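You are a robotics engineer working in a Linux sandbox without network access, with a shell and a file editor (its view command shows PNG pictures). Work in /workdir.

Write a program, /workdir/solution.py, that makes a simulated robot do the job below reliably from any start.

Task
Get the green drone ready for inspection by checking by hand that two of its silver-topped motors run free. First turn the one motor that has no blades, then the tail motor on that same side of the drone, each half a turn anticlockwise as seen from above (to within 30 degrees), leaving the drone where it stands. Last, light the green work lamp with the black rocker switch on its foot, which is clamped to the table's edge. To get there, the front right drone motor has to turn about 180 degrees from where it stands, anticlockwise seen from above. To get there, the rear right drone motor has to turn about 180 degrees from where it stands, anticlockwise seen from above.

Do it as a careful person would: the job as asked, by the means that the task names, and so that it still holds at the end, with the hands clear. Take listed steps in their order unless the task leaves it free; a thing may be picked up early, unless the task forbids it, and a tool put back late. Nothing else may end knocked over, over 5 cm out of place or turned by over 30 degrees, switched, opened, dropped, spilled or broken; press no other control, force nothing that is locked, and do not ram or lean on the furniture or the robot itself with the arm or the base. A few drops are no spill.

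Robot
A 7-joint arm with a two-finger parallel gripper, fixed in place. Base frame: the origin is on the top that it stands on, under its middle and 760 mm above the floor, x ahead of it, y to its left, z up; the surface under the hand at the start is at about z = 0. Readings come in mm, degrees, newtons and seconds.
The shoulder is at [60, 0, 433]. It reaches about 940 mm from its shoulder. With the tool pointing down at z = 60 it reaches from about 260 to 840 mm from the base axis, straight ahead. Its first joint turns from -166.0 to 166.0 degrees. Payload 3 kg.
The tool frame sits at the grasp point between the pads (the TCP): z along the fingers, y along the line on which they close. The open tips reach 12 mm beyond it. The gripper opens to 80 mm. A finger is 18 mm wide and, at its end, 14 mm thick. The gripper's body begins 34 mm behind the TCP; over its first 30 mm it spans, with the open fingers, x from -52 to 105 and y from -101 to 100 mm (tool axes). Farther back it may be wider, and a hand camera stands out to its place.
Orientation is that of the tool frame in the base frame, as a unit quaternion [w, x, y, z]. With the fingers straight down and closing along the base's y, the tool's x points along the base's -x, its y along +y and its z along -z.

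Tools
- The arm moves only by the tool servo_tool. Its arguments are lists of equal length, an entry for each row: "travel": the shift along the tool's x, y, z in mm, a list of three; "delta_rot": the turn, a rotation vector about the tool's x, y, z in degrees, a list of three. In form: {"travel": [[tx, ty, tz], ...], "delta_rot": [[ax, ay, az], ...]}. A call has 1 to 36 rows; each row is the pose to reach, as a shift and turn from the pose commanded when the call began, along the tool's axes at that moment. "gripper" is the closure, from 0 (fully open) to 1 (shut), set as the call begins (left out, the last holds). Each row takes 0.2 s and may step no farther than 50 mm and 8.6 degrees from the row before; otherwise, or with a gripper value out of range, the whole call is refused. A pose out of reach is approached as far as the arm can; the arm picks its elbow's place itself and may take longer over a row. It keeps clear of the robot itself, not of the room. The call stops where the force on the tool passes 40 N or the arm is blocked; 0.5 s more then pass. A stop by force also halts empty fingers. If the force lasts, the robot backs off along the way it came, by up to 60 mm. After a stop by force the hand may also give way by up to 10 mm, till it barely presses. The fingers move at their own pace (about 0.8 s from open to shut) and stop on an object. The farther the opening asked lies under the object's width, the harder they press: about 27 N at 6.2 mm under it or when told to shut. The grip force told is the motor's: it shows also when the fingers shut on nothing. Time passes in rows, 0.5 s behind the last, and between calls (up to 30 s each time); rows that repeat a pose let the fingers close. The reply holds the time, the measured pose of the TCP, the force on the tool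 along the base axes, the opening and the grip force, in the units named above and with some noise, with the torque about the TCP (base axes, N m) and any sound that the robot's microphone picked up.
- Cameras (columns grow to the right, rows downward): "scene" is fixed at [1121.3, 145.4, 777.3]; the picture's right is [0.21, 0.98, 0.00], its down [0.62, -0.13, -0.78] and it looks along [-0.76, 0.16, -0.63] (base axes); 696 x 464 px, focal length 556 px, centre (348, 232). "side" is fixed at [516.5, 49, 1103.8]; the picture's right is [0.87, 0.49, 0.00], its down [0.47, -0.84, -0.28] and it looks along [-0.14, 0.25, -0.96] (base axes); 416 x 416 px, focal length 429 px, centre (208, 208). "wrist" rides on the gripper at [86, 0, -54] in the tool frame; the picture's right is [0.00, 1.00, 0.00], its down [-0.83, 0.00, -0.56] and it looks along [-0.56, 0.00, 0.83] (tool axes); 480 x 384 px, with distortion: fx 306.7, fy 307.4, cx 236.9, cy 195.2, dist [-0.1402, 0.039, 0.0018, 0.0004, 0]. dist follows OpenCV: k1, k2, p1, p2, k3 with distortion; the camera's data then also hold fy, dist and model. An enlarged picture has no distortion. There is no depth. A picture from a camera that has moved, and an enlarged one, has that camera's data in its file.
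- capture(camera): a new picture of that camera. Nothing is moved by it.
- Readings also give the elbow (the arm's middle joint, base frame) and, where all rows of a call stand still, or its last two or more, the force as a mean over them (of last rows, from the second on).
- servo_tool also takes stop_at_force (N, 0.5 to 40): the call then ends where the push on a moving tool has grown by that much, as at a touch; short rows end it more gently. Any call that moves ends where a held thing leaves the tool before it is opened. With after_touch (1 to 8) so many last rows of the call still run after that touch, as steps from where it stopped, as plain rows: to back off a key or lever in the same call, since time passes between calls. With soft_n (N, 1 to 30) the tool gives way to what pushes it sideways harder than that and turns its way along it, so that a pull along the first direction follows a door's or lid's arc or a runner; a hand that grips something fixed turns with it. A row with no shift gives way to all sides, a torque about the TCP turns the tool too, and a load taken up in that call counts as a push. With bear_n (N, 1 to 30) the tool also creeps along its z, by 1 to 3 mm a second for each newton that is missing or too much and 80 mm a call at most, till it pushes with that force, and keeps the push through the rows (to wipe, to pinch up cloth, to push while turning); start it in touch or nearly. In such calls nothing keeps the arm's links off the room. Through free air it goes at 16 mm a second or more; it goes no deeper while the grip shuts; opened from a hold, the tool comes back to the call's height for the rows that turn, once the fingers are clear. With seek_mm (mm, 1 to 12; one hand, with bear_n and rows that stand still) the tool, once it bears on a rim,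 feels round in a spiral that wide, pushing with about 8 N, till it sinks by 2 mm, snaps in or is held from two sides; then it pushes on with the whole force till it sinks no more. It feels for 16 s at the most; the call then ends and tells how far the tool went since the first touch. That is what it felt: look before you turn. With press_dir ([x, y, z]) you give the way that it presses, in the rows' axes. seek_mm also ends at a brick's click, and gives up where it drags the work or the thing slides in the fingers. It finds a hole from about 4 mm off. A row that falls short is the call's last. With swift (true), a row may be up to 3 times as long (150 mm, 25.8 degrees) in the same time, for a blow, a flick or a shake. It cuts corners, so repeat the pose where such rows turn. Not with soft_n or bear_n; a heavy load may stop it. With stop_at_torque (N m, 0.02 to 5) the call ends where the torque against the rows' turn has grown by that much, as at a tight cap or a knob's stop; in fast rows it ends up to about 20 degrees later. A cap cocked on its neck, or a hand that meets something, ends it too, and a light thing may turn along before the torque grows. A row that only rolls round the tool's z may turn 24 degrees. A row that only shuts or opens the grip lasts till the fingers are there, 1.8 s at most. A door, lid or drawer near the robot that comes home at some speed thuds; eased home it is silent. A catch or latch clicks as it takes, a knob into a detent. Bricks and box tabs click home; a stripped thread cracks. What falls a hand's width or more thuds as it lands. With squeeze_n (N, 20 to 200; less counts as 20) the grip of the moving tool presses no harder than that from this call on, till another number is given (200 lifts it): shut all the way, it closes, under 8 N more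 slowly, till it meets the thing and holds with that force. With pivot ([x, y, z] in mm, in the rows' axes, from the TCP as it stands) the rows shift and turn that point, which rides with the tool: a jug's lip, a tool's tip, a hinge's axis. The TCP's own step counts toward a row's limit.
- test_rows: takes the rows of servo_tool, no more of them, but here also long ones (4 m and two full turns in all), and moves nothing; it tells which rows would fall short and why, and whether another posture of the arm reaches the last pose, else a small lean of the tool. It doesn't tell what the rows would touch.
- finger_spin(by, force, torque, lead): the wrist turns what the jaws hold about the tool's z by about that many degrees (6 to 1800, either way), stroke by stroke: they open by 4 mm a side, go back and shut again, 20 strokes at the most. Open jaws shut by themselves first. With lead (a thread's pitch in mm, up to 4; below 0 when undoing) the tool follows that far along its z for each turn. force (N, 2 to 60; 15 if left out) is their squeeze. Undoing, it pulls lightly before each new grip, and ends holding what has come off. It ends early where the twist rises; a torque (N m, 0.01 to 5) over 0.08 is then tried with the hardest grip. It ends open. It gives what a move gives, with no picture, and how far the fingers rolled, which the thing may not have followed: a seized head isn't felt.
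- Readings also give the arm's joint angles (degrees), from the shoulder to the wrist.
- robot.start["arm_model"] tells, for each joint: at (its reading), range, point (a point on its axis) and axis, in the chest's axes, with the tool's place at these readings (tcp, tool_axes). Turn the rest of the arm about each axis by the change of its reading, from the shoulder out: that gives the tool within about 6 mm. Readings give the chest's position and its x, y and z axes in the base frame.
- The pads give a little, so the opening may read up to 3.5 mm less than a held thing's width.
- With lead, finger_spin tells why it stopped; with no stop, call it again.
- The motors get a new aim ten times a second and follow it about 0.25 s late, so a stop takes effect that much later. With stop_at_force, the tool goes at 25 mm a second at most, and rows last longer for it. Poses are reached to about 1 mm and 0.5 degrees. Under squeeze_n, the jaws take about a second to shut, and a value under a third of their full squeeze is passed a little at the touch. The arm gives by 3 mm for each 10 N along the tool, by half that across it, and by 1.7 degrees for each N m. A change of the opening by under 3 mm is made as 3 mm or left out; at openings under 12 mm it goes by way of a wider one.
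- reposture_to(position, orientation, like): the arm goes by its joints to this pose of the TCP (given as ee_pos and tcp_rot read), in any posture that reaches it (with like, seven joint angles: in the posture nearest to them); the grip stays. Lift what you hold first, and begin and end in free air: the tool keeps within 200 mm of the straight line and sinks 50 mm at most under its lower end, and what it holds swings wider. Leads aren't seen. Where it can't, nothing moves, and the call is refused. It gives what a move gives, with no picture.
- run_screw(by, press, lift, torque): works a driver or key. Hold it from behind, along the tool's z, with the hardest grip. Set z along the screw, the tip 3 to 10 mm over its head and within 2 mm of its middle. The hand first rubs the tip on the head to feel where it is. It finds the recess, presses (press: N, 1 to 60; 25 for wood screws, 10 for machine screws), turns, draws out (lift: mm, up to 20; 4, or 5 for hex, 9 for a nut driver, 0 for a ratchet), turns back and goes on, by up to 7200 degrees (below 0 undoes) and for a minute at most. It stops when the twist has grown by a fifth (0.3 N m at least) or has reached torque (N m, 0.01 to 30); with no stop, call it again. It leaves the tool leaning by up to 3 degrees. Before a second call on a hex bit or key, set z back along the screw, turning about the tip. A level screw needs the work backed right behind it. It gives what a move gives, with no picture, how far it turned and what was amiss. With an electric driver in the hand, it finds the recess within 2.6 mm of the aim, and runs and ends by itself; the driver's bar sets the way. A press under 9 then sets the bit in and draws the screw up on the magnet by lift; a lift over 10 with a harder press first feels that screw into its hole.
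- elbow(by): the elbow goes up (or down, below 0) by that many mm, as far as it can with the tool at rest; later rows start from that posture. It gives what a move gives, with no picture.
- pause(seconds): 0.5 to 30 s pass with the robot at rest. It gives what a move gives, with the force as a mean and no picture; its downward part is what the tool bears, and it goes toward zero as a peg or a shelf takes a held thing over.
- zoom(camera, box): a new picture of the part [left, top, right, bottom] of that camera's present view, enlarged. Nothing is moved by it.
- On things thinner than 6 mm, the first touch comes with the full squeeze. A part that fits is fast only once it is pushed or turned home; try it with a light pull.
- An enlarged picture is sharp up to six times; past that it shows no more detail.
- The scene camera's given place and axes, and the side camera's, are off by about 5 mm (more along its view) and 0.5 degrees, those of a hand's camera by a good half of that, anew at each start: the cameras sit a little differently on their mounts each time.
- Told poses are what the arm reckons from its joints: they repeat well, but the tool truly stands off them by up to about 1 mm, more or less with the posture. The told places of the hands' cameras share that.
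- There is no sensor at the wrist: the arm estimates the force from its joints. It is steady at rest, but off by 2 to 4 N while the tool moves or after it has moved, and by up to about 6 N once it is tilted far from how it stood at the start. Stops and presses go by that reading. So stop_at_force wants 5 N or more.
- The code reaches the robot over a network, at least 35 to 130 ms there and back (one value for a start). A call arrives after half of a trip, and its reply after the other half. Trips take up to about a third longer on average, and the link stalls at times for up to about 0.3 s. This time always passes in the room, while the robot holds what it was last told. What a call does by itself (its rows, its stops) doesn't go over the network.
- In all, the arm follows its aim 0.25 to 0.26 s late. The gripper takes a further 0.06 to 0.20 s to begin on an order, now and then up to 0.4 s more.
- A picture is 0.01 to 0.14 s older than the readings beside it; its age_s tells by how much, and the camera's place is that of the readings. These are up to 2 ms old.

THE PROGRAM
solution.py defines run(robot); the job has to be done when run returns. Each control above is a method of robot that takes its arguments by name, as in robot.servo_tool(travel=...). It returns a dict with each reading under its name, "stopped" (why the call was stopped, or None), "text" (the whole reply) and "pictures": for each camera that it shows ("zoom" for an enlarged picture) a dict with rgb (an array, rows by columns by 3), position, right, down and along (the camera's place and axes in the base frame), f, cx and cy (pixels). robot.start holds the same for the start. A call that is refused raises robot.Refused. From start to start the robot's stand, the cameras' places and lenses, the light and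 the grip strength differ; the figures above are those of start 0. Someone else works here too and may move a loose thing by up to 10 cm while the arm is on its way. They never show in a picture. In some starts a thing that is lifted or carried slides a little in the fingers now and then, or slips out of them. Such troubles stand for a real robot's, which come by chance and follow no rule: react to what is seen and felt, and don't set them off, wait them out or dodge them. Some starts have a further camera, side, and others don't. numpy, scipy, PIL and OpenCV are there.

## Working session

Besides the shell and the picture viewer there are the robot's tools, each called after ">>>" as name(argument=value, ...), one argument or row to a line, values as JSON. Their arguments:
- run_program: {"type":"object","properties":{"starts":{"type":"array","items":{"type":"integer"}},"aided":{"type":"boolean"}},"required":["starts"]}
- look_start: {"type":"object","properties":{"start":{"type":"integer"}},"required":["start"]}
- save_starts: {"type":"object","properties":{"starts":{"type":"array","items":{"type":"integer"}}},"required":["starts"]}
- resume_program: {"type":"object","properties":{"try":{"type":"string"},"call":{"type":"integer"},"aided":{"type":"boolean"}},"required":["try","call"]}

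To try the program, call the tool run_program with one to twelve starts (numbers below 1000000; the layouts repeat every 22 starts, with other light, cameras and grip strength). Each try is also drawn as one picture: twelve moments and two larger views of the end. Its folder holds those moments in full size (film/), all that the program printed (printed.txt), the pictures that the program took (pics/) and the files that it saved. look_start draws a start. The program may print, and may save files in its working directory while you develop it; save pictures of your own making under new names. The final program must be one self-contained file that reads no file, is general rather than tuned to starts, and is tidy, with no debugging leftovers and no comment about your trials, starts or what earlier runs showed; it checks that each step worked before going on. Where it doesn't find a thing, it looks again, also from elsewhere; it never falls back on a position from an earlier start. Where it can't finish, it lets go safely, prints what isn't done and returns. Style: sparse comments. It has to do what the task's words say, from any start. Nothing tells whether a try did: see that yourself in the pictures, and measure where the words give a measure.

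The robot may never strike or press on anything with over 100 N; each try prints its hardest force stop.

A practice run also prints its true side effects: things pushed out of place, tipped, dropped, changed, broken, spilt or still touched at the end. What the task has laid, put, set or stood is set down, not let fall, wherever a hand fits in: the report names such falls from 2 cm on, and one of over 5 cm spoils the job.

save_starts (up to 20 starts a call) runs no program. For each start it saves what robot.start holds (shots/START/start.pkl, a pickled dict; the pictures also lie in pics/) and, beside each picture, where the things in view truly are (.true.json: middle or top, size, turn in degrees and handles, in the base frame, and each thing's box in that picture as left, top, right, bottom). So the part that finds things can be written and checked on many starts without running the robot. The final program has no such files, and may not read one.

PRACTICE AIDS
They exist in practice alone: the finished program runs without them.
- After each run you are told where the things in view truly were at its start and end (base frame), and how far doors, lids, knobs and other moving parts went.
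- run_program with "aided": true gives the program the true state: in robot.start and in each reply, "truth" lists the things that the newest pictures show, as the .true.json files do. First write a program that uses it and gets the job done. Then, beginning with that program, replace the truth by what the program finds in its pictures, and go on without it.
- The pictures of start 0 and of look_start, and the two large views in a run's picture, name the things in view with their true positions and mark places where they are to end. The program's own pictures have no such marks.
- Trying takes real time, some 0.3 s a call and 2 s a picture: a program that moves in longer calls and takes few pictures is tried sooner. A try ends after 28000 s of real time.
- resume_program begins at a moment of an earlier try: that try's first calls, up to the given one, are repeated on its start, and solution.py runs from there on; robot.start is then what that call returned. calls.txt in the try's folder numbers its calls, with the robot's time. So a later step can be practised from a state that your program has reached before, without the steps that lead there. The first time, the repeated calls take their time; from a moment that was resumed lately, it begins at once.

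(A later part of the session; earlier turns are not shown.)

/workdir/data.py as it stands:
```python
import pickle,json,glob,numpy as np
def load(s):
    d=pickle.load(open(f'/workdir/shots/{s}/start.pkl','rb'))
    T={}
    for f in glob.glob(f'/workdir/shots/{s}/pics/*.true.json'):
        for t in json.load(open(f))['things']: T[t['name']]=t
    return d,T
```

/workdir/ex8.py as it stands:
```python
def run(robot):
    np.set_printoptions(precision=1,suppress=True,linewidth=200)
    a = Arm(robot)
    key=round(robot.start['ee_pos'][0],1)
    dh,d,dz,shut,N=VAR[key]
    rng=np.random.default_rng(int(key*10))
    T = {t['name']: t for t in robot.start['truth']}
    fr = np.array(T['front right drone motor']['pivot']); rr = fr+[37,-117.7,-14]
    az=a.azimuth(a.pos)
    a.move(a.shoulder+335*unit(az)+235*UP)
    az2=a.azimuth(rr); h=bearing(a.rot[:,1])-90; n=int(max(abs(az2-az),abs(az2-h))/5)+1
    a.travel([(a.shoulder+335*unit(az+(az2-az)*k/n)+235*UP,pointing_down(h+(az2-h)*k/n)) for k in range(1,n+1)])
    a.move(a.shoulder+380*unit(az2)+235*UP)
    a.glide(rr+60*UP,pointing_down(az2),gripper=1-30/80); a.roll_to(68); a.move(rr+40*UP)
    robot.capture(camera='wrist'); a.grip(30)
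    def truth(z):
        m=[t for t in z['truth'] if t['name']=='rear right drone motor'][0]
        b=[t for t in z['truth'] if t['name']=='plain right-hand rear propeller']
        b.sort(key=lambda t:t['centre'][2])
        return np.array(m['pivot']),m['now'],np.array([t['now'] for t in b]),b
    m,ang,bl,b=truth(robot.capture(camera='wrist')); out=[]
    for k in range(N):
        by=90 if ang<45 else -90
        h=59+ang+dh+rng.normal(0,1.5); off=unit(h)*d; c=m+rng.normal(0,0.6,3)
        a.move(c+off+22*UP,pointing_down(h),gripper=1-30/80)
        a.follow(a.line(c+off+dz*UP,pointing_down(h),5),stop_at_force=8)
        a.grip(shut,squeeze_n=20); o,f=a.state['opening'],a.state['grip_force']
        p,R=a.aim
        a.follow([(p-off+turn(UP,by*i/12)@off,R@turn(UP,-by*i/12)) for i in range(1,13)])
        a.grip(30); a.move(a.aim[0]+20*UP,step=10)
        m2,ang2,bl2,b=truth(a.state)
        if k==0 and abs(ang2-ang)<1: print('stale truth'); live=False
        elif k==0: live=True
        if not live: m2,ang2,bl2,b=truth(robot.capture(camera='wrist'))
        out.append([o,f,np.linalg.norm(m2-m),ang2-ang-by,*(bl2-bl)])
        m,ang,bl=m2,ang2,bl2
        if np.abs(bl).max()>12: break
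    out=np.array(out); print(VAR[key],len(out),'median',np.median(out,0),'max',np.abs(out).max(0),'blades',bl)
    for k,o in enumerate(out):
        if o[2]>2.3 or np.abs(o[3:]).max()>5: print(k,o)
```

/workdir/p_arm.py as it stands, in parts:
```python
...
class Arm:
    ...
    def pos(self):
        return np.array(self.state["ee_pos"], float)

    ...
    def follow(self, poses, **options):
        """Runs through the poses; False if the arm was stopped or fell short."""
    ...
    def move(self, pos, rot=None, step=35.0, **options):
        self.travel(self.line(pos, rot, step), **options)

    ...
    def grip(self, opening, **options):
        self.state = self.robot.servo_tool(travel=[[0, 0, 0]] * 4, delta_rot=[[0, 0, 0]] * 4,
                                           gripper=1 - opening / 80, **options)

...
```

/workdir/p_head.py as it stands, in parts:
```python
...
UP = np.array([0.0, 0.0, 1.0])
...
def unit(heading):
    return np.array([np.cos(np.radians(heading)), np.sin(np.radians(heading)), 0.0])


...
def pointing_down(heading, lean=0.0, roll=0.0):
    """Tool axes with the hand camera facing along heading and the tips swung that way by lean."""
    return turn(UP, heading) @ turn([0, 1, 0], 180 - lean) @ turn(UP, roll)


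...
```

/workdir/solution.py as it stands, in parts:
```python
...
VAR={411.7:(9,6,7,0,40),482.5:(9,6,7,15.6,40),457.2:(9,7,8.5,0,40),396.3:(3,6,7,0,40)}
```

>>> run_program(
  starts=[0,4,6,11],
  aided=true,
)

```text
start 0: the program ran to its end; ended at 39 s after 25 calls; force stops 0; side effects: none; picture: runs/015_start0/film.png
truly, at the start (base frame, mm): front right drone motor middle [445.0, 98.0, 48.0], turned to 0.0 degrees (shut 0.0, open 360.0); rear right drone motor middle [482.0, -20.0, 34.0], turned to 0.0 degrees (shut 0.0, open 360.0); work lamp switch middle [570.0, 660.0, 28.0], turned to -0.0 degrees (shut 0.0, open 20.0); front right drone arm middle [437.0, 93.0, 35.0], turned to 90.0 degrees (shut 0.0, open 90.0); drone power button middle [377.0, 51.0, 44.0], slid to -0.0 (shut 0.0, open 2.0); plain right-hand front propeller middle [307.0, 34.0, 54.0], turned to -0.0 degrees (shut 0.0, open 360.0); plain right-hand front propeller middle [303.0, 34.0, 56.0], turned to -0.0 degrees (shut 0.0, open 360.0); front left drone motor middle [293.0, 50.0, 48.0], turned to -0.0 degrees (shut 0.0, open 360.0); lens filter middle [498.0, 132.0, 23.0], turned 21.0 degrees; green drone middle [384.0, 29.0, 22.0], turned 108.0 degrees; white usb lead middle [426.0, 171.0, 7.0]; front left drone arm middle [304.0, 50.0, 35.0], turned to 90.0 degrees (shut 0.0, open 90.0); lens filter middle [510.0, 102.0, 22.0], turned 21.0 degrees; small white plug middle [444.0, 178.0, 3.0], turned -41.0 degrees; lens filter middle [524.0, 142.0, 20.0], turned 21.0 degrees; white usb plug middle [463.0, 199.0, 4.0], turned 15.0 degrees
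truly, at the end (base frame, mm): front right drone motor middle [443.0, 100.0, 48.0], turned to 0.0 degrees (shut 0.0, open 360.0); rear right drone motor middle [483.0, -17.0, 34.0], turned to -8.0 degrees (shut 0.0, open 360.0); work lamp switch middle [570.0, 660.0, 28.0], turned to -0.0 degrees (shut 0.0, open 20.0); plain right-hand rear propeller middle [472.0, -32.0, 40.0], turned to 1.0 degrees (shut 0.0, open 360.0); plain right-hand rear propeller middle [477.0, -37.0, 42.0], turned to 18.9 degrees (shut 0.0, open 360.0); rear right drone arm middle [460.0, -12.0, 26.0], turned to 52.0 degrees (shut 0.0, open 52.0); clear zip bag middle [442.0, -48.0, 0.0], its own corners [[416.0, -76.0, 0.0], [473.0, -70.0, 1.0], [468.0, -19.0, 0.0], [411.0, -25.0, 0.0]], 100% lying open; screw sachet middle [485.0, -73.0, 3.0], turned 92.0 degrees; drone battery middle [498.0, 58.0, 10.0], turned -6.0 degrees; battery catch middle [530.0, 54.0, 18.0], slid to -0.0 (shut 0.0, open 2.0); drone battery flap middle [403.0, -30.0, 19.0], turned to -0.0 degrees (shut 0.0, open 115.0); dotted left-hand green-tipped propeller middle [547.0, -51.0, 1.0], turned 41.0 degrees; dotted left-hand green-tipped propeller middle [513.0, -85.0, 1.0], turned -152.0 degrees; plain right-hand green-tipped propeller middle [557.0, -47.0, 4.0], turned -137.0 degrees; dotted left-hand green-tipped propeller middle [525.0, -91.0, 1.0], turned -144.0 degrees; plain right-hand green-tipped propeller middle [574.0, -38.0, 2.0], turned -126.0 degrees
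truly, parts that move: front right drone motor turns from 0 (shut) to 360 (open) degrees: 0 at the start, 0 to 0 on the way, 0 at the end; rear right drone motor turns from 0 (shut) to 360 (open) degrees: 0 at the start, -8 to 85.2 on the way, -8 at the end; work lamp switch turns from 0 (shut) to 20 (open) degrees: -0 at the start, -0 to -0 on the way, -0 at the end; front right drone arm turns from 0 (shut) to 90 (open) degrees: 90 at the start, 90 to 90 on the way, 90 at the end; drone power button slides from 0 (shut) to 2 (open) mm: -0 at the start, -0 to -0 on the way, -0 at the end; plain right-hand front propeller turns from 0 (shut) to 360 (open) degrees: -0 at the start, -0 to -0 on the way, -0 at the end; plain right-hand front propeller turns from 0 (shut) to 360 (open) degrees: -0 at the start, -0 to -0 on the way, -0 at the end; front left drone motor turns from 0 (shut) to 360 (open) degrees: -0 at the start, -0 to -0 on the way, -0 at the end
(9, 6, 7, 0, 40) 2 median [15.8 16.6  1.7 -4.   0.5  9.4] max [15.8 16.8  2.   4.8  1.5 10.4] blades [ 1.  18.9]
0 [15.8 16.4  2.  -4.8  1.5  8.5]
1 [15.8 16.8  1.4 -3.2 -0.5 10.4]

start 4: the program ran to its end; ended at 57 s after 37 calls; force stops 0; side effects: none; picture: runs/015_start4/film.png
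truly, at the start (base frame, mm): front right drone motor middle [445.0, -2.0, 48.0], turned to 0.0 degrees (shut 0.0, open 360.0); rear right drone motor middle [482.0, -120.0, 34.0], turned to 0.0 degrees (shut 0.0, open 360.0); work lamp switch middle [570.0, 560.0, 28.0], turned to -0.0 degrees (shut 0.0, open 20.0); plain right-hand rear propeller middle [473.0, -136.0, 42.0], turned to 0.0 degrees (shut 0.0, open 360.0); plain right-hand rear propeller middle [473.0, -136.0, 40.0], turned to 0.0 degrees (shut 0.0, open 360.0); front right drone arm middle [437.0, -7.0, 35.0], turned to 90.0 degrees (shut 0.0, open 90.0); rear right drone arm middle [459.0, -114.0, 26.0], turned to 52.0 degrees (shut 0.0, open 52.0); battery catch middle [530.0, -46.0, 18.0], slid to -0.0 (shut 0.0, open 2.0); lens filter middle [510.0, 2.0, 22.0], turned 21.0 degrees; drone battery middle [498.0, -42.0, 10.0], turned -6.0 degrees; green drone middle [384.0, -71.0, 22.0], turned 108.0 degrees; lens filter middle [498.0, 32.0, 23.0], turned 21.0 degrees; lens filter middle [536.0, 12.0, 18.0], turned 22.0 degrees; drone battery flap middle [403.0, -131.0, 19.0], turned to -0.0 degrees (shut 0.0, open 115.0); lens filter middle [524.0, 42.0, 20.0], turned 21.0 degrees; filter case middle [534.0, 28.0, 16.0], turned 21.0 degrees
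truly, at the end (base frame, mm): front right drone motor middle [445.0, 2.0, 48.0], turned to -0.0 degrees (shut 0.0, open 360.0); rear right drone motor middle [484.0, -115.0, 34.0], turned to 85.4 degrees (shut 0.0, open 360.0); work lamp switch middle [570.0, 560.0, 28.0], turned to -0.0 degrees (shut 0.0, open 20.0); plain right-hand rear propeller middle [500.0, -124.0, 40.0], turned to 3.0 degrees (shut 0.0, open 360.0); plain right-hand rear propeller middle [505.0, -119.0, 42.0], turned to 21.6 degrees (shut 0.0, open 360.0); rear right drone arm middle [461.0, -110.0, 26.0], turned to 52.0 degrees (shut 0.0, open 52.0); clear zip bag middle [442.0, -148.0, 0.0], its own corners [[416.0, -176.0, 0.0], [473.0, -170.0, 1.0], [468.0, -119.0, 0.0], [411.0, -125.0, 0.0]], 100% lying open; drone battery flap middle [405.0, -128.0, 19.0], turned to -0.0 degrees (shut 0.0, open 115.0); screw sachet middle [485.0, -173.0, 3.0], turned 92.0 degrees; drone battery middle [498.0, -42.0, 10.0], turned -6.0 degrees; battery catch middle [530.0, -46.0, 18.0], slid to -0.0 (shut 0.0, open 2.0); dotted left-hand green-tipped propeller middle [547.0, -151.0, 1.0], turned 41.0 degrees; dotted left-hand green-tipped propeller middle [513.0, -185.0, 1.0], turned -152.0 degrees; plain right-hand green-tipped propeller middle [557.0, -147.0, 4.0], turned -137.0 degrees; green drone middle [384.0, -68.0, 22.0], turned 109.0 degrees; dotted left-hand green-tipped propeller middle [525.0, -191.0, 1.0], turned -144.0 degrees
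truly, parts that move: front right drone motor turns from 0 (shut) to 360 (open) degrees: 0 at the start, 0 to 0 on the way, -0 at the end; rear right drone motor turns from 0 (shut) to 360 (open) degrees: 0 at the start, -7.4 to 87.2 on the way, 85.4 at the end; work lamp switch turns from 0 (shut) to 20 (open) degrees: -0 at the start, -0 to -0 on the way, -0 at the end; plain right-hand rear propeller turns from 0 (shut) to 360 (open) degrees: 0 at the start, 0 to 2.2 on the way, 2.2 at the end; plain right-hand rear propeller turns from 0 (shut) to 360 (open) degrees: 0 at the start, 0 to 0 on the way, 0 at the end; front right drone arm turns from 0 (shut) to 90 (open) degrees: 90 at the start, 90 to 90 on the way, 90 at the end; rear right drone arm turns from 0 (shut) to 52 (open) degrees: 52 at the start, 51.7 to 52 on the way, 52 at the end; battery catch slides from 0 (shut) to 2 (open) mm: -0 at the start, -0 to -0 on the way, -0 at the end
(9, 6, 7, 15.6, 40) 4 median [15.6 28.1  1.2 -3.4  0.4  3.8] max [15.6 29.3  5.4 86.8  2.1 11.3] blades [ 3.  21.6]
0 [15.5 28.5  5.4 -4.4  0.1  2.7]
2 [ 15.6  27.7   1.  -86.8   0.7   2.9]
3 [15.6 27.6  1.4 -2.4  2.1 11.3]

start 6: the program ran to its end; ended at 40 s after 25 calls; force stops 0; side effects: none; picture: runs/015_start6/film.png
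truly, at the start (base frame, mm): front right drone motor middle [445.0, 98.0, 48.0], turned to 0.0 degrees (shut 0.0, open 360.0); rear right drone motor middle [482.0, -20.0, 34.0], turned to 0.0 degrees (shut 0.0, open 360.0); work lamp switch middle [570.0, 660.0, 28.0], turned to -0.0 degrees (shut 0.0, open 20.0); front right drone arm middle [437.0, 93.0, 35.0], turned to 90.0 degrees (shut 0.0, open 90.0); drone power button middle [377.0, 51.0, 44.0], slid to -0.0 (shut 0.0, open 2.0); lens filter middle [498.0, 132.0, 23.0], turned 21.0 degrees; lens filter middle [510.0, 102.0, 22.0], turned 21.0 degrees; lens filter middle [524.0, 142.0, 20.0], turned 21.0 degrees; lens filter middle [536.0, 112.0, 18.0], turned 22.0 degrees; filter case middle [534.0, 128.0, 16.0], turned 21.0 degrees; white usb lead middle [426.0, 171.0, 7.0]; lens filter middle [550.0, 153.0, 16.0], turned 21.0 degrees; small white plug middle [444.0, 178.0, 3.0], turned -41.0 degrees; plain right-hand front propeller middle [307.0, 34.0, 54.0], turned to -0.0 degrees (shut 0.0, open 360.0); white usb plug middle [463.0, 199.0, 4.0], turned 15.0 degrees; small screwdriver middle [490.0, 195.0, 4.0], turned 24.0 degrees
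truly, at the end (base frame, mm): front right drone motor middle [445.0, 99.0, 48.0], turned to -0.0 degrees (shut 0.0, open 360.0); rear right drone motor middle [484.0, -19.0, 34.0], turned to -1.4 degrees (shut 0.0, open 360.0); work lamp switch middle [570.0, 660.0, 28.0], turned to -0.0 degrees (shut 0.0, open 20.0); plain right-hand rear propeller middle [474.0, -35.0, 40.0], turned to -0.2 degrees (shut 0.0, open 360.0); plain right-hand rear propeller middle [481.0, -40.0, 42.0], turned to 23.7 degrees (shut 0.0, open 360.0); rear right drone arm middle [461.0, -14.0, 26.0], turned to 51.9 degrees (shut 0.0, open 52.0); clear zip bag middle [442.0, -48.0, 0.0], its own corners [[416.0, -76.0, 0.0], [473.0, -70.0, 1.0], [469.0, -19.0, 0.0], [411.0, -25.0, 0.0]], 100% lying open; screw sachet middle [485.0, -73.0, 3.0], turned 92.0 degrees; drone battery middle [498.0, 58.0, 10.0], turned -6.0 degrees; battery catch middle [530.0, 54.0, 18.0], slid to -0.0 (shut 0.0, open 2.0); dotted left-hand green-tipped propeller middle [547.0, -51.0, 1.0], turned 41.0 degrees; drone battery flap middle [404.0, -30.0, 19.0], turned to -0.0 degrees (shut 0.0, open 115.0); dotted left-hand green-tipped propeller middle [513.0, -85.0, 1.0], turned -152.0 degrees; plain right-hand green-tipped propeller middle [557.0, -47.0, 4.0], turned -137.0 degrees; dotted left-hand green-tipped propeller middle [525.0, -91.0, 1.0], turned -144.0 degrees; plain right-hand green-tipped propeller middle [574.0, -38.0, 2.0], turned -126.0 degrees
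truly, parts that move: front right drone motor turns from 0 (shut) to 360 (open) degrees: 0 at the start, 0 to 0 on the way, -0 at the end; rear right drone motor turns from 0 (shut) to 360 (open) degrees: 0 at the start, -1.4 to 90.5 on the way, -1.4 at the end; work lamp switch turns from 0 (shut) to 20 (open) degrees: -0 at the start, -0 to -0 on the way, -0 at the end; front right drone arm turns from 0 (shut) to 90 (open) degrees: 90 at the start, 90 to 90 on the way, 90 at the end; drone power button slides from 0 (shut) to 2 (open) mm: -0 at the start, -0 to -0 on the way, -0 at the end; plain right-hand front propeller turns from 0 (shut) to 360 (open) degrees: -0 at the start, -0 to -0 on the way, -0 at the end; plain right-hand front propeller turns from 0 (shut) to 360 (open) degrees: -0 at the start, -0 to -0 on the way, -0 at the end; plain right-hand front propeller turns from 0 (shut) to 360 (open) degrees: -0 at the start, -0 to -0 on the way, -0 at the end
(9, 7, 8.5, 0, 40) 2 median [15.6 19.9  1.1 -0.7 -0.1 11.8] max [15.6 20.   2.2  1.8  0.7 20.9] blades [-0.2 23.7]
1 [15.6 20.   0.   0.4 -0.7 20.9]

start 11: the program ran to its end; ended at 53 s after 31 calls; force stops 0; side effects: none; picture: runs/015_start11/film.png
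truly, at the start (base frame, mm): front right drone motor middle [445.0, 48.0, 48.0], turned to 0.0 degrees (shut 0.0, open 360.0); rear right drone motor middle [482.0, -70.0, 34.0], turned to 0.0 degrees (shut 0.0, open 360.0); work lamp switch middle [570.0, 610.0, 28.0], turned to -0.0 degrees (shut 0.0, open 20.0); front right drone arm middle [437.0, 43.0, 35.0], turned to 90.0 degrees (shut 0.0, open 90.0); drone power button middle [377.0, 1.0, 44.0], slid to -0.0 (shut 0.0, open 2.0); plain right-hand front propeller middle [303.0, -16.0, 56.0], turned to -0.0 degrees (shut 0.0, open 360.0); plain right-hand front propeller middle [307.0, -16.0, 54.0], turned to -0.0 degrees (shut 0.0, open 360.0); lens filter middle [498.0, 82.0, 23.0], turned 21.0 degrees; white usb lead middle [426.0, 121.0, 7.0]; front left drone arm middle [304.0, 0.0, 35.0], turned to 90.0 degrees (shut 0.0, open 90.0); green drone middle [384.0, -21.0, 22.0], turned 108.0 degrees; small white plug middle [444.0, 128.0, 3.0], turned -41.0 degrees; lens filter middle [510.0, 52.0, 22.0], turned 21.0 degrees; white usb plug middle [463.0, 149.0, 4.0], turned 15.0 degrees; lens filter middle [524.0, 92.0, 20.0], turned 21.0 degrees; small screwdriver middle [490.0, 145.0, 4.0], turned 24.0 degrees
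truly, at the end (base frame, mm): front right drone motor middle [442.0, 53.0, 48.0], turned to -0.0 degrees (shut 0.0, open 360.0); rear right drone motor middle [481.0, -64.0, 34.0], turned to 78.2 degrees (shut 0.0, open 360.0); work lamp switch middle [570.0, 610.0, 28.0], turned to -0.0 degrees (shut 0.0, open 20.0); plain right-hand rear propeller middle [496.0, -77.0, 40.0], turned to -0.3 degrees (shut 0.0, open 360.0); plain right-hand rear propeller middle [501.0, -72.0, 42.0], turned to 16.8 degrees (shut 0.0, open 360.0); rear right drone arm middle [459.0, -60.0, 26.0], turned to 51.8 degrees (shut 0.0, open 52.0); clear zip bag middle [442.0, -98.0, 0.0], its own corners [[416.0, -126.0, 0.0], [473.0, -120.0, 1.0], [468.0, -69.0, 0.0], [411.0, -75.0, 0.0]], 100% lying open; screw sachet middle [485.0, -123.0, 3.0], turned 92.0 degrees; drone battery flap middle [402.0, -77.0, 19.0], turned to -0.0 degrees (shut 0.0, open 115.0); drone battery middle [498.0, 8.0, 10.0], turned -6.0 degrees; dotted left-hand green-tipped propeller middle [513.0, -135.0, 1.0], turned -152.0 degrees; dotted left-hand green-tipped propeller middle [547.0, -101.0, 1.0], turned 41.0 degrees; battery catch middle [530.0, 4.0, 18.0], slid to -0.0 (shut 0.0, open 2.0); plain right-hand green-tipped propeller middle [557.0, -97.0, 4.0], turned -137.0 degrees; dotted left-hand green-tipped propeller middle [525.0, -141.0, 1.0], turned -144.0 degrees; green drone middle [382.0, -17.0, 22.0], turned 109.0 degrees
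truly, parts that move: front right drone motor turns from 0 (shut) to 360 (open) degrees: 0 at the start, 0 to 0 on the way, -0 at the end; rear right drone motor turns from 0 (shut) to 360 (open) degrees: 0 at the start, -0.5 to 91.1 on the way, 78.2 at the end; work lamp switch turns from 0 (shut) to 20 (open) degrees: -0 at the start, -0 to -0 on the way, -0 at the end; front right drone arm turns from 0 (shut) to 90 (open) degrees: 90 at the start, 90 to 90 on the way, 90 at the end; drone power button slides from 0 (shut) to 2 (open) mm: -0 at the start, -0 to -0 on the way, -0 at the end; plain right-hand front propeller turns from 0 (shut) to 360 (open) degrees: -0 at the start, -0 to -0 on the way, -0 at the end; plain right-hand front propeller turns from 0 (shut) to 360 (open) degrees: -0 at the start, -0 to -0 on the way, -0 at the end; front left drone arm turns from 0 (shut) to 90 (open) degrees: 90 at the start, 90 to 90 on the way, 90 at the end
(3, 6, 7, 0, 40) 3 median [15.6 19.7  2.   0.1  0.1  1.9] max [15.6 20.1  6.1 12.5  0.6 13. ] blades [-0.3 16.8]
2 [ 15.6  20.1   6.1 -12.5  -0.6  13. ]
```

```bash
cd /workdir && python3 - <<'EOF'
import cv2,numpy as np,pickle
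L=pickle.load(open('runs/011_start27/log.pkl','rb'))
a=[l for l in L if l['tag']=='view_full'][0]['pic']['rgb']
b=[l for l in L if l['tag']=='fr_full'][0]['pic']['rgb']
g=lambda im:(255*(im/255.)**0.45).astype(np.uint8)
A=cv2.resize(g(a[274:384,30:160]),None,fx=6,fy=6,interpolation=cv2.INTER_CUBIC)
B=cv2.resize(g(b[274:384,120:360]),None,fx=6,fy=6,interpolation=cv2.INTER_CUBIC)
cv2.imwrite('v/a.png',np.hstack([A,B])[...,::-1])
EOF
```

```text
(no output)
```

View /workdir/v/a.png

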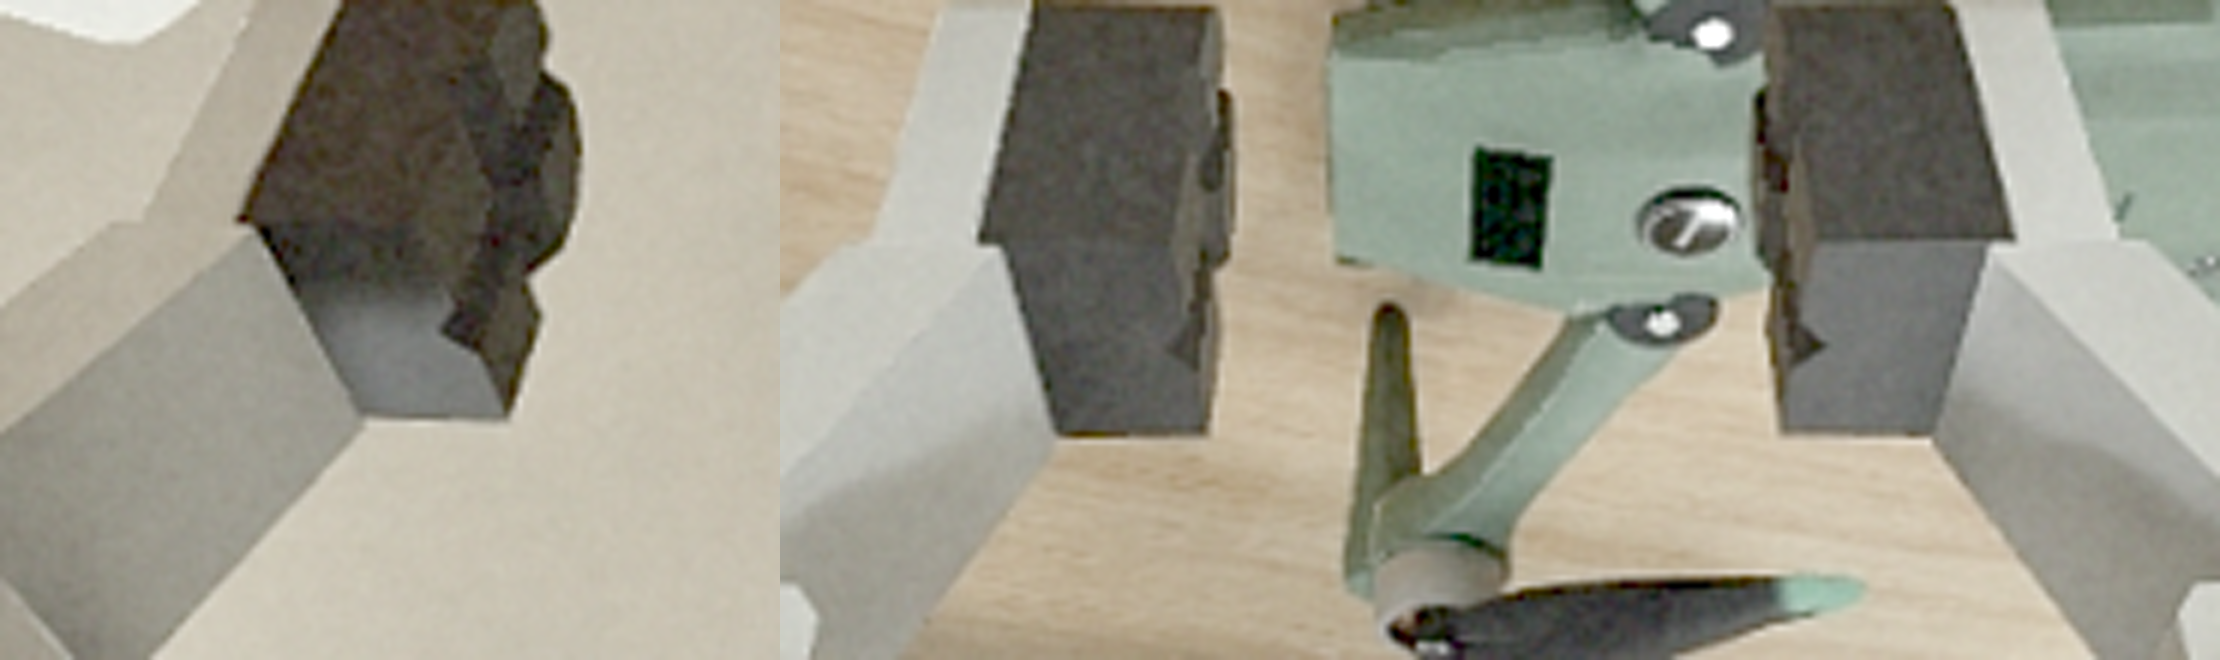

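```bash
cd /workdir && python3 - <<'EOF'
from data import load
d,T=load(0)
import json,glob
seen=set()
for f in glob.glob('shots/0/pics/*.true.json'):
    for t in json.load(open(f))['things']:
        if 'prop' in t['name'] or 'motor' in t['name'] or t['name']=='green drone':
            t.pop('box',None); k=json.dumps(t)
            if k not in seen: seen.add(k); print(k)
EOF
```

```text
{"name": "front right drone motor", "centre": [445.0, 98.0, 48.0], "moves": "turns", "axis": [0.0, 0.0, 1.0], "pivot": [445.0, 98.0, 52.0], "now": 0.0, "shut_open": [0.0, 360.0]}
{"name": "rear right drone motor", "centre": [482.0, -20.0, 34.0], "moves": "turns", "axis": [0.0, 0.0, 1.0], "pivot": [482.0, -20.0, 38.0], "now": 0.0, "shut_open": [0.0, 360.0]}
{"name": "plain right-hand front propeller", "centre": [307.0, 34.0, 54.0], "moves": "turns", "axis": [0.0, 0.0, 1.0], "pivot": [298.0, 52.0, 52.0], "now": -0.0, "shut_open": [0.0, 360.0]}
{"name": "plain right-hand front propeller", "centre": [303.0, 34.0, 56.0], "moves": "turns", "axis": [0.0, 0.0, 1.0], "pivot": [289.0, 48.0, 52.0], "now": -0.0, "shut_open": [0.0, 360.0]}
{"name": "front left drone motor", "centre": [293.0, 50.0, 48.0], "moves": "turns", "axis": [0.0, 0.0, 1.0], "pivot": [293.0, 50.0, 52.0], "now": -0.0, "shut_open": [0.0, 360.0]}
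{"name": "green drone", "centre": [384.0, 29.0, 22.0], "size": [120.0, 58.0, 44.0], "yaw": 108.0, "tilt": 0, "foot_top_z": [0.0, 44.0]}
```

```bash
cd /workdir && python3 - <<'EOF'
s=open('ex8.py').read()
a=s.index("    m,ang,bl,b=truth(robot.capture")
head=s[:a].replace("    key=round(robot.start['ee_pos'][0],1)\n    dh,d,dz,shut,N=VAR[key]\n    rng=np.random.default_rng(int(key*10))\n","")
open('ex9_head.py','w').write(head)
open('ex9.py','w').write(head+'''
    def sig(z):
        m,ang,bl,b=truth(z)
        arm=[t['now'] for t in z['truth'] if t['name']=='rear right drone arm'] or [0]
        return m,np.r_[ang,bl,arm[0]]
    robot.capture(camera='wrist'); a.grip(30)
    def probe(side,dh,d,dz):
        m,s0=sig(a.state); h=59+s0[0]+dh; R=pointing_down(h); u=unit(h-90)*side
        c=m+unit(h)*d+dz*UP
        a.move(c+10*UP,R); a.move(c,R); m,s1=sig(a.state)
        if np.abs(s1-s0).max()>0.25: print('touched on the way',s1-s0)
        for t in np.arange(2.5,10,0.3):
            a.follow([(c-u*t,R)]); m2,s=sig(a.state)
            if np.abs(s-s1).max()>0.25 or np.abs(m2-m).max()>1.1: break
        print('side',side,'dh',dh,'d',d,'dz',dz,'z',round(a.pos[2]-m[2],1),'at',round((a.pos-m)@u+a.state['opening']/2,1),'change',s-s1,'state',s)
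        a.move(c,R); a.move(c+10*UP,R)
    for dz in (18.5,16.5,14.5,12.5,9,7,5.5):
        for side in (1,-1): probe(side,9,6,dz)
    for dh in (-15,0,25,40):
        for side in (1,-1): probe(side,dh,6,12.5)
    for d in (10,8,3,0,-4):
        for side in (1,-1): probe(side,9,d,12.5)
''')
EOF
cat p_head.py p_arm.py ex9.py > solution.py
```

```text
(no output)
```

>>> run_program(
  starts=[0],
  aided=true,
)

```text
start 0: the program crashed; ended at 487 s after 580 calls; force stops 0; side effects: none; picture: runs/016_start0/film.png
truly, at the start (base frame, mm): front right drone motor middle [445.0, 98.0, 48.0], turned to 0.0 degrees (shut 0.0, open 360.0); rear right drone motor middle [482.0, -20.0, 34.0], turned to 0.0 degrees (shut 0.0, open 360.0); work lamp switch middle [570.0, 660.0, 28.0], turned to -0.0 degrees (shut 0.0, open 20.0); front right drone arm middle [437.0, 93.0, 35.0], turned to 90.0 degrees (shut 0.0, open 90.0); drone power button middle [377.0, 51.0, 44.0], slid to -0.0 (shut 0.0, open 2.0); plain right-hand front propeller middle [307.0, 34.0, 54.0], turned to -0.0 degrees (shut 0.0, open 360.0); plain right-hand front propeller middle [303.0, 34.0, 56.0], turned to -0.0 degrees (shut 0.0, open 360.0); front left drone motor middle [293.0, 50.0, 48.0], turned to -0.0 degrees (shut 0.0, open 360.0); lens filter middle [498.0, 132.0, 23.0], turned 21.0 degrees; green drone middle [384.0, 29.0, 22.0], turned 108.0 degrees; white usb lead middle [426.0, 171.0, 7.0]; front left drone arm middle [304.0, 50.0, 35.0], turned to 90.0 degrees (shut 0.0, open 90.0); lens filter middle [510.0, 102.0, 22.0], turned 21.0 degrees; small white plug middle [444.0, 178.0, 3.0], turned -41.0 degrees; lens filter middle [524.0, 142.0, 20.0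], turned 21.0 degrees; white usb plug middle [463.0, 199.0, 4.0], turned 15.0 degrees
truly, at the end (base frame, mm): front right drone motor middle [441.0, 100.0, 48.0], turned to -0.0 degrees (shut 0.0, open 360.0); rear right drone motor middle [483.0, -16.0, 34.0], turned to -275.9 degrees (shut 0.0, open 360.0); work lamp switch middle [570.0, 660.0, 28.0], turned to -0.0 degrees (shut 0.0, open 20.0); plain right-hand rear propeller middle [505.0, -15.0, 42.0], turned to 36.5 degrees (shut 0.0, open 360.0); plain right-hand rear propeller middle [477.0, 0.0, 40.0], turned to 117.1 degrees (shut 0.0, open 360.0); rear right drone arm middle [460.0, -12.0, 26.0], turned to 51.8 degrees (shut 0.0, open 52.0); clear zip bag middle [442.0, -48.0, 0.0], its own corners [[416.0, -76.0, 0.0], [473.0, -70.0, 1.0], [468.0, -19.0, 0.0], [411.0, -25.0, 0.0]], 100% lying open; screw sachet middle [485.0, -73.0, 3.0], turned 92.0 degrees; dotted left-hand green-tipped propeller middle [547.0, -51.0, 1.0], turned 41.0 degrees; drone battery middle [498.0, 58.0, 10.0], turned -6.0 degrees; drone battery flap middle [403.0, -30.0, 19.0], turned to -0.0 degrees (shut 0.0, open 115.0); battery catch middle [530.0, 54.0, 18.0], slid to -0.0 (shut 0.0, open 2.0); dotted left-hand green-tipped propeller middle [513.0, -85.0, 1.0], turned -152.0 degrees; plain right-hand green-tipped propeller middle [557.0, -47.0, 4.0], turned -137.0 degrees; dotted left-hand green-tipped propeller middle [525.0, -91.0, 1.0], turned -144.0 degrees; plain right-hand green-tipped propeller middle [574.0, -38.0, 2.0], turned -126.0 degrees
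truly, parts that move: front right drone motor turns from 0 (shut) to 360 (open) degrees: 0 at the start, 0 to 0 on the way, -0 at the end; rear right drone motor turns from 0 (shut) to 360 (open) degrees: 0 at the start, -275.9 to 0 on the way, -275.9 at the end; work lamp switch turns from 0 (shut) to 20 (open) degrees: -0 at the start, -0 to -0 on the way, -0 at the end; front right drone arm turns from 0 (shut) to 90 (open) degrees: 90 at the start, 90 to 90 on the way, 90 at the end; drone power button slides from 0 (shut) to 2 (open) mm: -0 at the start, -0 to -0 on the way, -0 at the end; plain right-hand front propeller turns from 0 (shut) to 360 (open) degrees: -0 at the start, -0 to -0 on the way, -0 at the end; plain right-hand front propeller turns from 0 (shut) to 360 (open) degrees: -0 at the start, -0 to -0 on the way, -0 at the end; front left drone motor turns from 0 (shut) to 360 (open) degrees: -0 at the start, -0 to -0 on the way, -0 at the end
te [-62.   16.1 -11.3  52. ]
side -1 dh 0 d 6 dz 12.5 z 12.6 at 6.7 change [-2.2  5.9  0.  -0.4] state [-64.2  22.  -11.3  51.6]
side 1 dh 25 d 6 dz 12.5 z 13.4 at 7.5 change [-17.8   1.3  23.5   0.3] state [-82.   23.3  12.2  52. ]
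side -1 dh 25 d 6 dz 12.5 z 12.4 at 6.4 change [-1.  0.  0.  0.] state [-83.   23.3  12.2  52. ]
side 1 dh 40 d 6 dz 12.5 z 12.6 at 8.0 change [-7.5  0.7 25.2  0. ] state [-90.5  24.   37.4  52. ]
side -1 dh 40 d 6 dz 12.5 z 12.5 at 6.3 change [0.  3.7 0.  0. ] state [-90.5  27.7  37.4  52. ]
side 1 dh 9 d 10 dz 12.5 z 12.8 at 8.7 change [-0.4  0.   0.7  0. ] state [-90.9  27.7  38.1  52. ]
side -1 dh 9 d 10 dz 12.5 z 12.1 at 6.5 change [-0.1  2.1 -0.1 -0.1] state [-91.   29.8  38.   51.9]
side 1 dh 9 d 8 dz 12.5 z 12.3 at 7.6 change [-1.4  0.   0.6  0.1] state [-93.2  30.2  38.6  52. ]
side -1 dh 9 d 8 dz 12.5 z 12.4 at 5.8 change [-16.2  19.3   0.1  -0.3] state [-109.5   49.5   38.7   51.7]
touched on the way [ 11.  -13.2 -19.3   0. ]
side 1 dh 9 d 3 dz 12.5 z 12.9 at 12.5 change [-22.5   9.1   0.3   0.2] state [-121.2   45.6   19.7   51.9]
side -1 dh 9 d 3 dz 12.5 z 12.3 at 6.8 change [ 0.   0.4  0.  -0.3] state [-109.    36.7   18.8   51.7]
touched on the way [-1.   1.4 -2.7  0.3]
side 1 dh 9 d 0 dz 12.5 z 13.0 at 13.0 change [-20.    9.9   0.1   0. ] state [-130.    48.    16.2   52. ]
touched on the way [ 23.6 -19.4  -9.2  -0.1]
side -1 dh 9 d 0 dz 12.5 z 14.4 at 12.9 change [ 30.5 -25.  -19.4   0. ] state [-75.7   2.9 -12.4  51.9]
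touched on the way [ 47.9 -39.7  -9.5  -0.6]
side 1 dh 9 d -4 dz 12.5 z 18.2 at 14.6 change [-47.   40.3  -2.2   0.6] state [-164.4   62.    -3.3   52. ]
Traceback (most recent call last):
  File "solution.py", line 227, in run
    for side in (1,-1): probe(side,9,d,12.5)
                        ~~~~~^^^^^^^^^^^^^^^
  File "solution.py", line 215, in probe
    a.move(c+10*UP,R); a.move(c,R); m,s1=sig(a.state)
    ~~~~~~^^^^^^^^^^^
  File "solution.py", line 143, in move
    self.travel(self.line(pos, rot, step), **options)
    ~~~~~~~~~~~^^^^^^^^^^^^^^^^^^^^^^^^^^^^^^^^^^^^^^
  File "solution.py", line 134, in travel
    raise Failed("the arm did not get to %s (%s)" % (np.round(poses[-1][0]), self.state["stopped"]))
<run_path>.Failed: the arm did not get to [487. -18.  60.] (None)
```

```bash
cd /workdir && head -22 runs/016_start0/printed.txt
```

```text
side 1 dh 9 d 6 dz 18.5 z 18.5 at 4.6 change [0. 0. 0. 0.] state [ 0.  0.  0. 52.]
side -1 dh 9 d 6 dz 18.5 z 18.3 at 4.9 change [0. 0. 0. 0.] state [ 0.  0.  0. 52.]
side 1 dh 9 d 6 dz 16.5 z 16.5 at 8.0 change [-13.9   0.6  -2.4   0. ] state [-13.9   0.6  -2.4  52. ]
side -1 dh 9 d 6 dz 16.5 z 16.5 at 6.1 change [-26.6  14.3   1.3  -0.3] state [-40.6  14.9  -0.2  51.7]
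side 1 dh 9 d 6 dz 14.5 z 14.3 at 7.9 change [-3.4  0.4 -3.6  0.3] state [-44.   15.3  -3.8  52. ]
side -1 dh 9 d 6 dz 14.5 z 15.2 at 6.6 change [-3.4  0.3  0.3 -0.3] state [-47.4  15.6  -3.5  51.7]
side 1 dh 9 d 6 dz 12.5 z 12.8 at 8.9 change [-2.8  0.4 -2.9  0.2] state [-50.2  16.   -6.4  51.9]
side -1 dh 9 d 6 dz 12.5 z 12.6 at 6.9 change [-13.3   8.5   0.2  -0.3] state [-63.5  24.5  -6.2  51.6]
side 1 dh 9 d 6 dz 9 z 9.1 at 8.3 change [ 0.6  0.1 -5.1  0.3] state [-62.9  24.6 -11.3  52. ]
side -1 dh 9 d 6 dz 9 z 9.2 at 7.5 change [ 0.2  0.   0.  -0.5] state [-62.7  24.6 -11.3  51.5]
side 1 dh 9 d 6 dz 7 z 6.8 at 8.6 change [-0.9  0.   0.   0.3] state [-63.5  24.6 -11.3  52. ]
side -1 dh 9 d 6 dz 7 z 6.7 at 7.9 change [ 0.   0.   0.  -0.3] state [-63.5  24.6 -11.3  51.7]
side 1 dh 9 d 6 dz 5.5 z 4.9 at 8.3 change [ 0.1  0.1 -0.4  0.3] state [-63.4  24.7 -11.7  52. ]
side -1 dh 9 d 6 dz 5.5 z 5.7 at 7.6 change [ 0.1  0.   0.  -0.6] state [-63.1  24.7 -11.7  51.4]
side 1 dh -15 d 6 dz 12.5 z 12.3 at 11.4 change [ 0.  -0.4  0.   0. ] state [-62.9  24.3 -11.7  51.7]
side -1 dh -15 d 6 dz 12.5 z 12.6 at 6.3 change [ 1.9 -3.5 -0.1 -0.7] state [-61.   20.8 -11.8  51. ]
side 1 dh 0 d 6 dz 12.5 z 12.2 at 9.5 change [-3.   0.4  0.5  0.2] state [-62.   16.1 -11.3  52. ]
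side -1 dh 0 d 6 dz 12.5 z 12.6 at 6.7 change [-2.2  5.9  0.  -0.4] state [-64.2  22.  -11.3  51.6]
side 1 dh 25 d 6 dz 12.5 z 13.4 at 7.5 change [-17.8   1.3  23.5   0.3] state [-82.   23.3  12.2  52. ]
side -1 dh 25 d 6 dz 12.5 z 12.4 at 6.4 change [-1.  0.  0.  0.] state [-83.   23.3  12.2  52. ]
side 1 dh 40 d 6 dz 12.5 z 12.6 at 8.0 change [-7.5  0.7 25.2  0. ] state [-90.5  24.   37.4  52. ]
side -1 dh 40 d 6 dz 12.5 z 12.5 at 6.3 change [0.  3.7 0.  0. ] state [-90.5  27.7  37.4  52. ]
```

```bash
cd /workdir && sed -i 's/max()>12: break/max()>50: break/; s/        if o\[2\]>2.3 or np.abs(o\[3:\]).max()>5: print(k,o)/        if k<3 or o[2]>2.3 or np.abs(o[3:]).max()>5: print(k,o)/' ex8.py && (cat p_head.py p_arm.py ex8.py; echo "VAR={411.7:(9,6,9.5,0,14),482.5:(3,6,11.5,0,14),457.2:(18,6,7,0,14),396.3:(9,6,5.5,0,14)}") > solution.py
```

```text
(no output)
```

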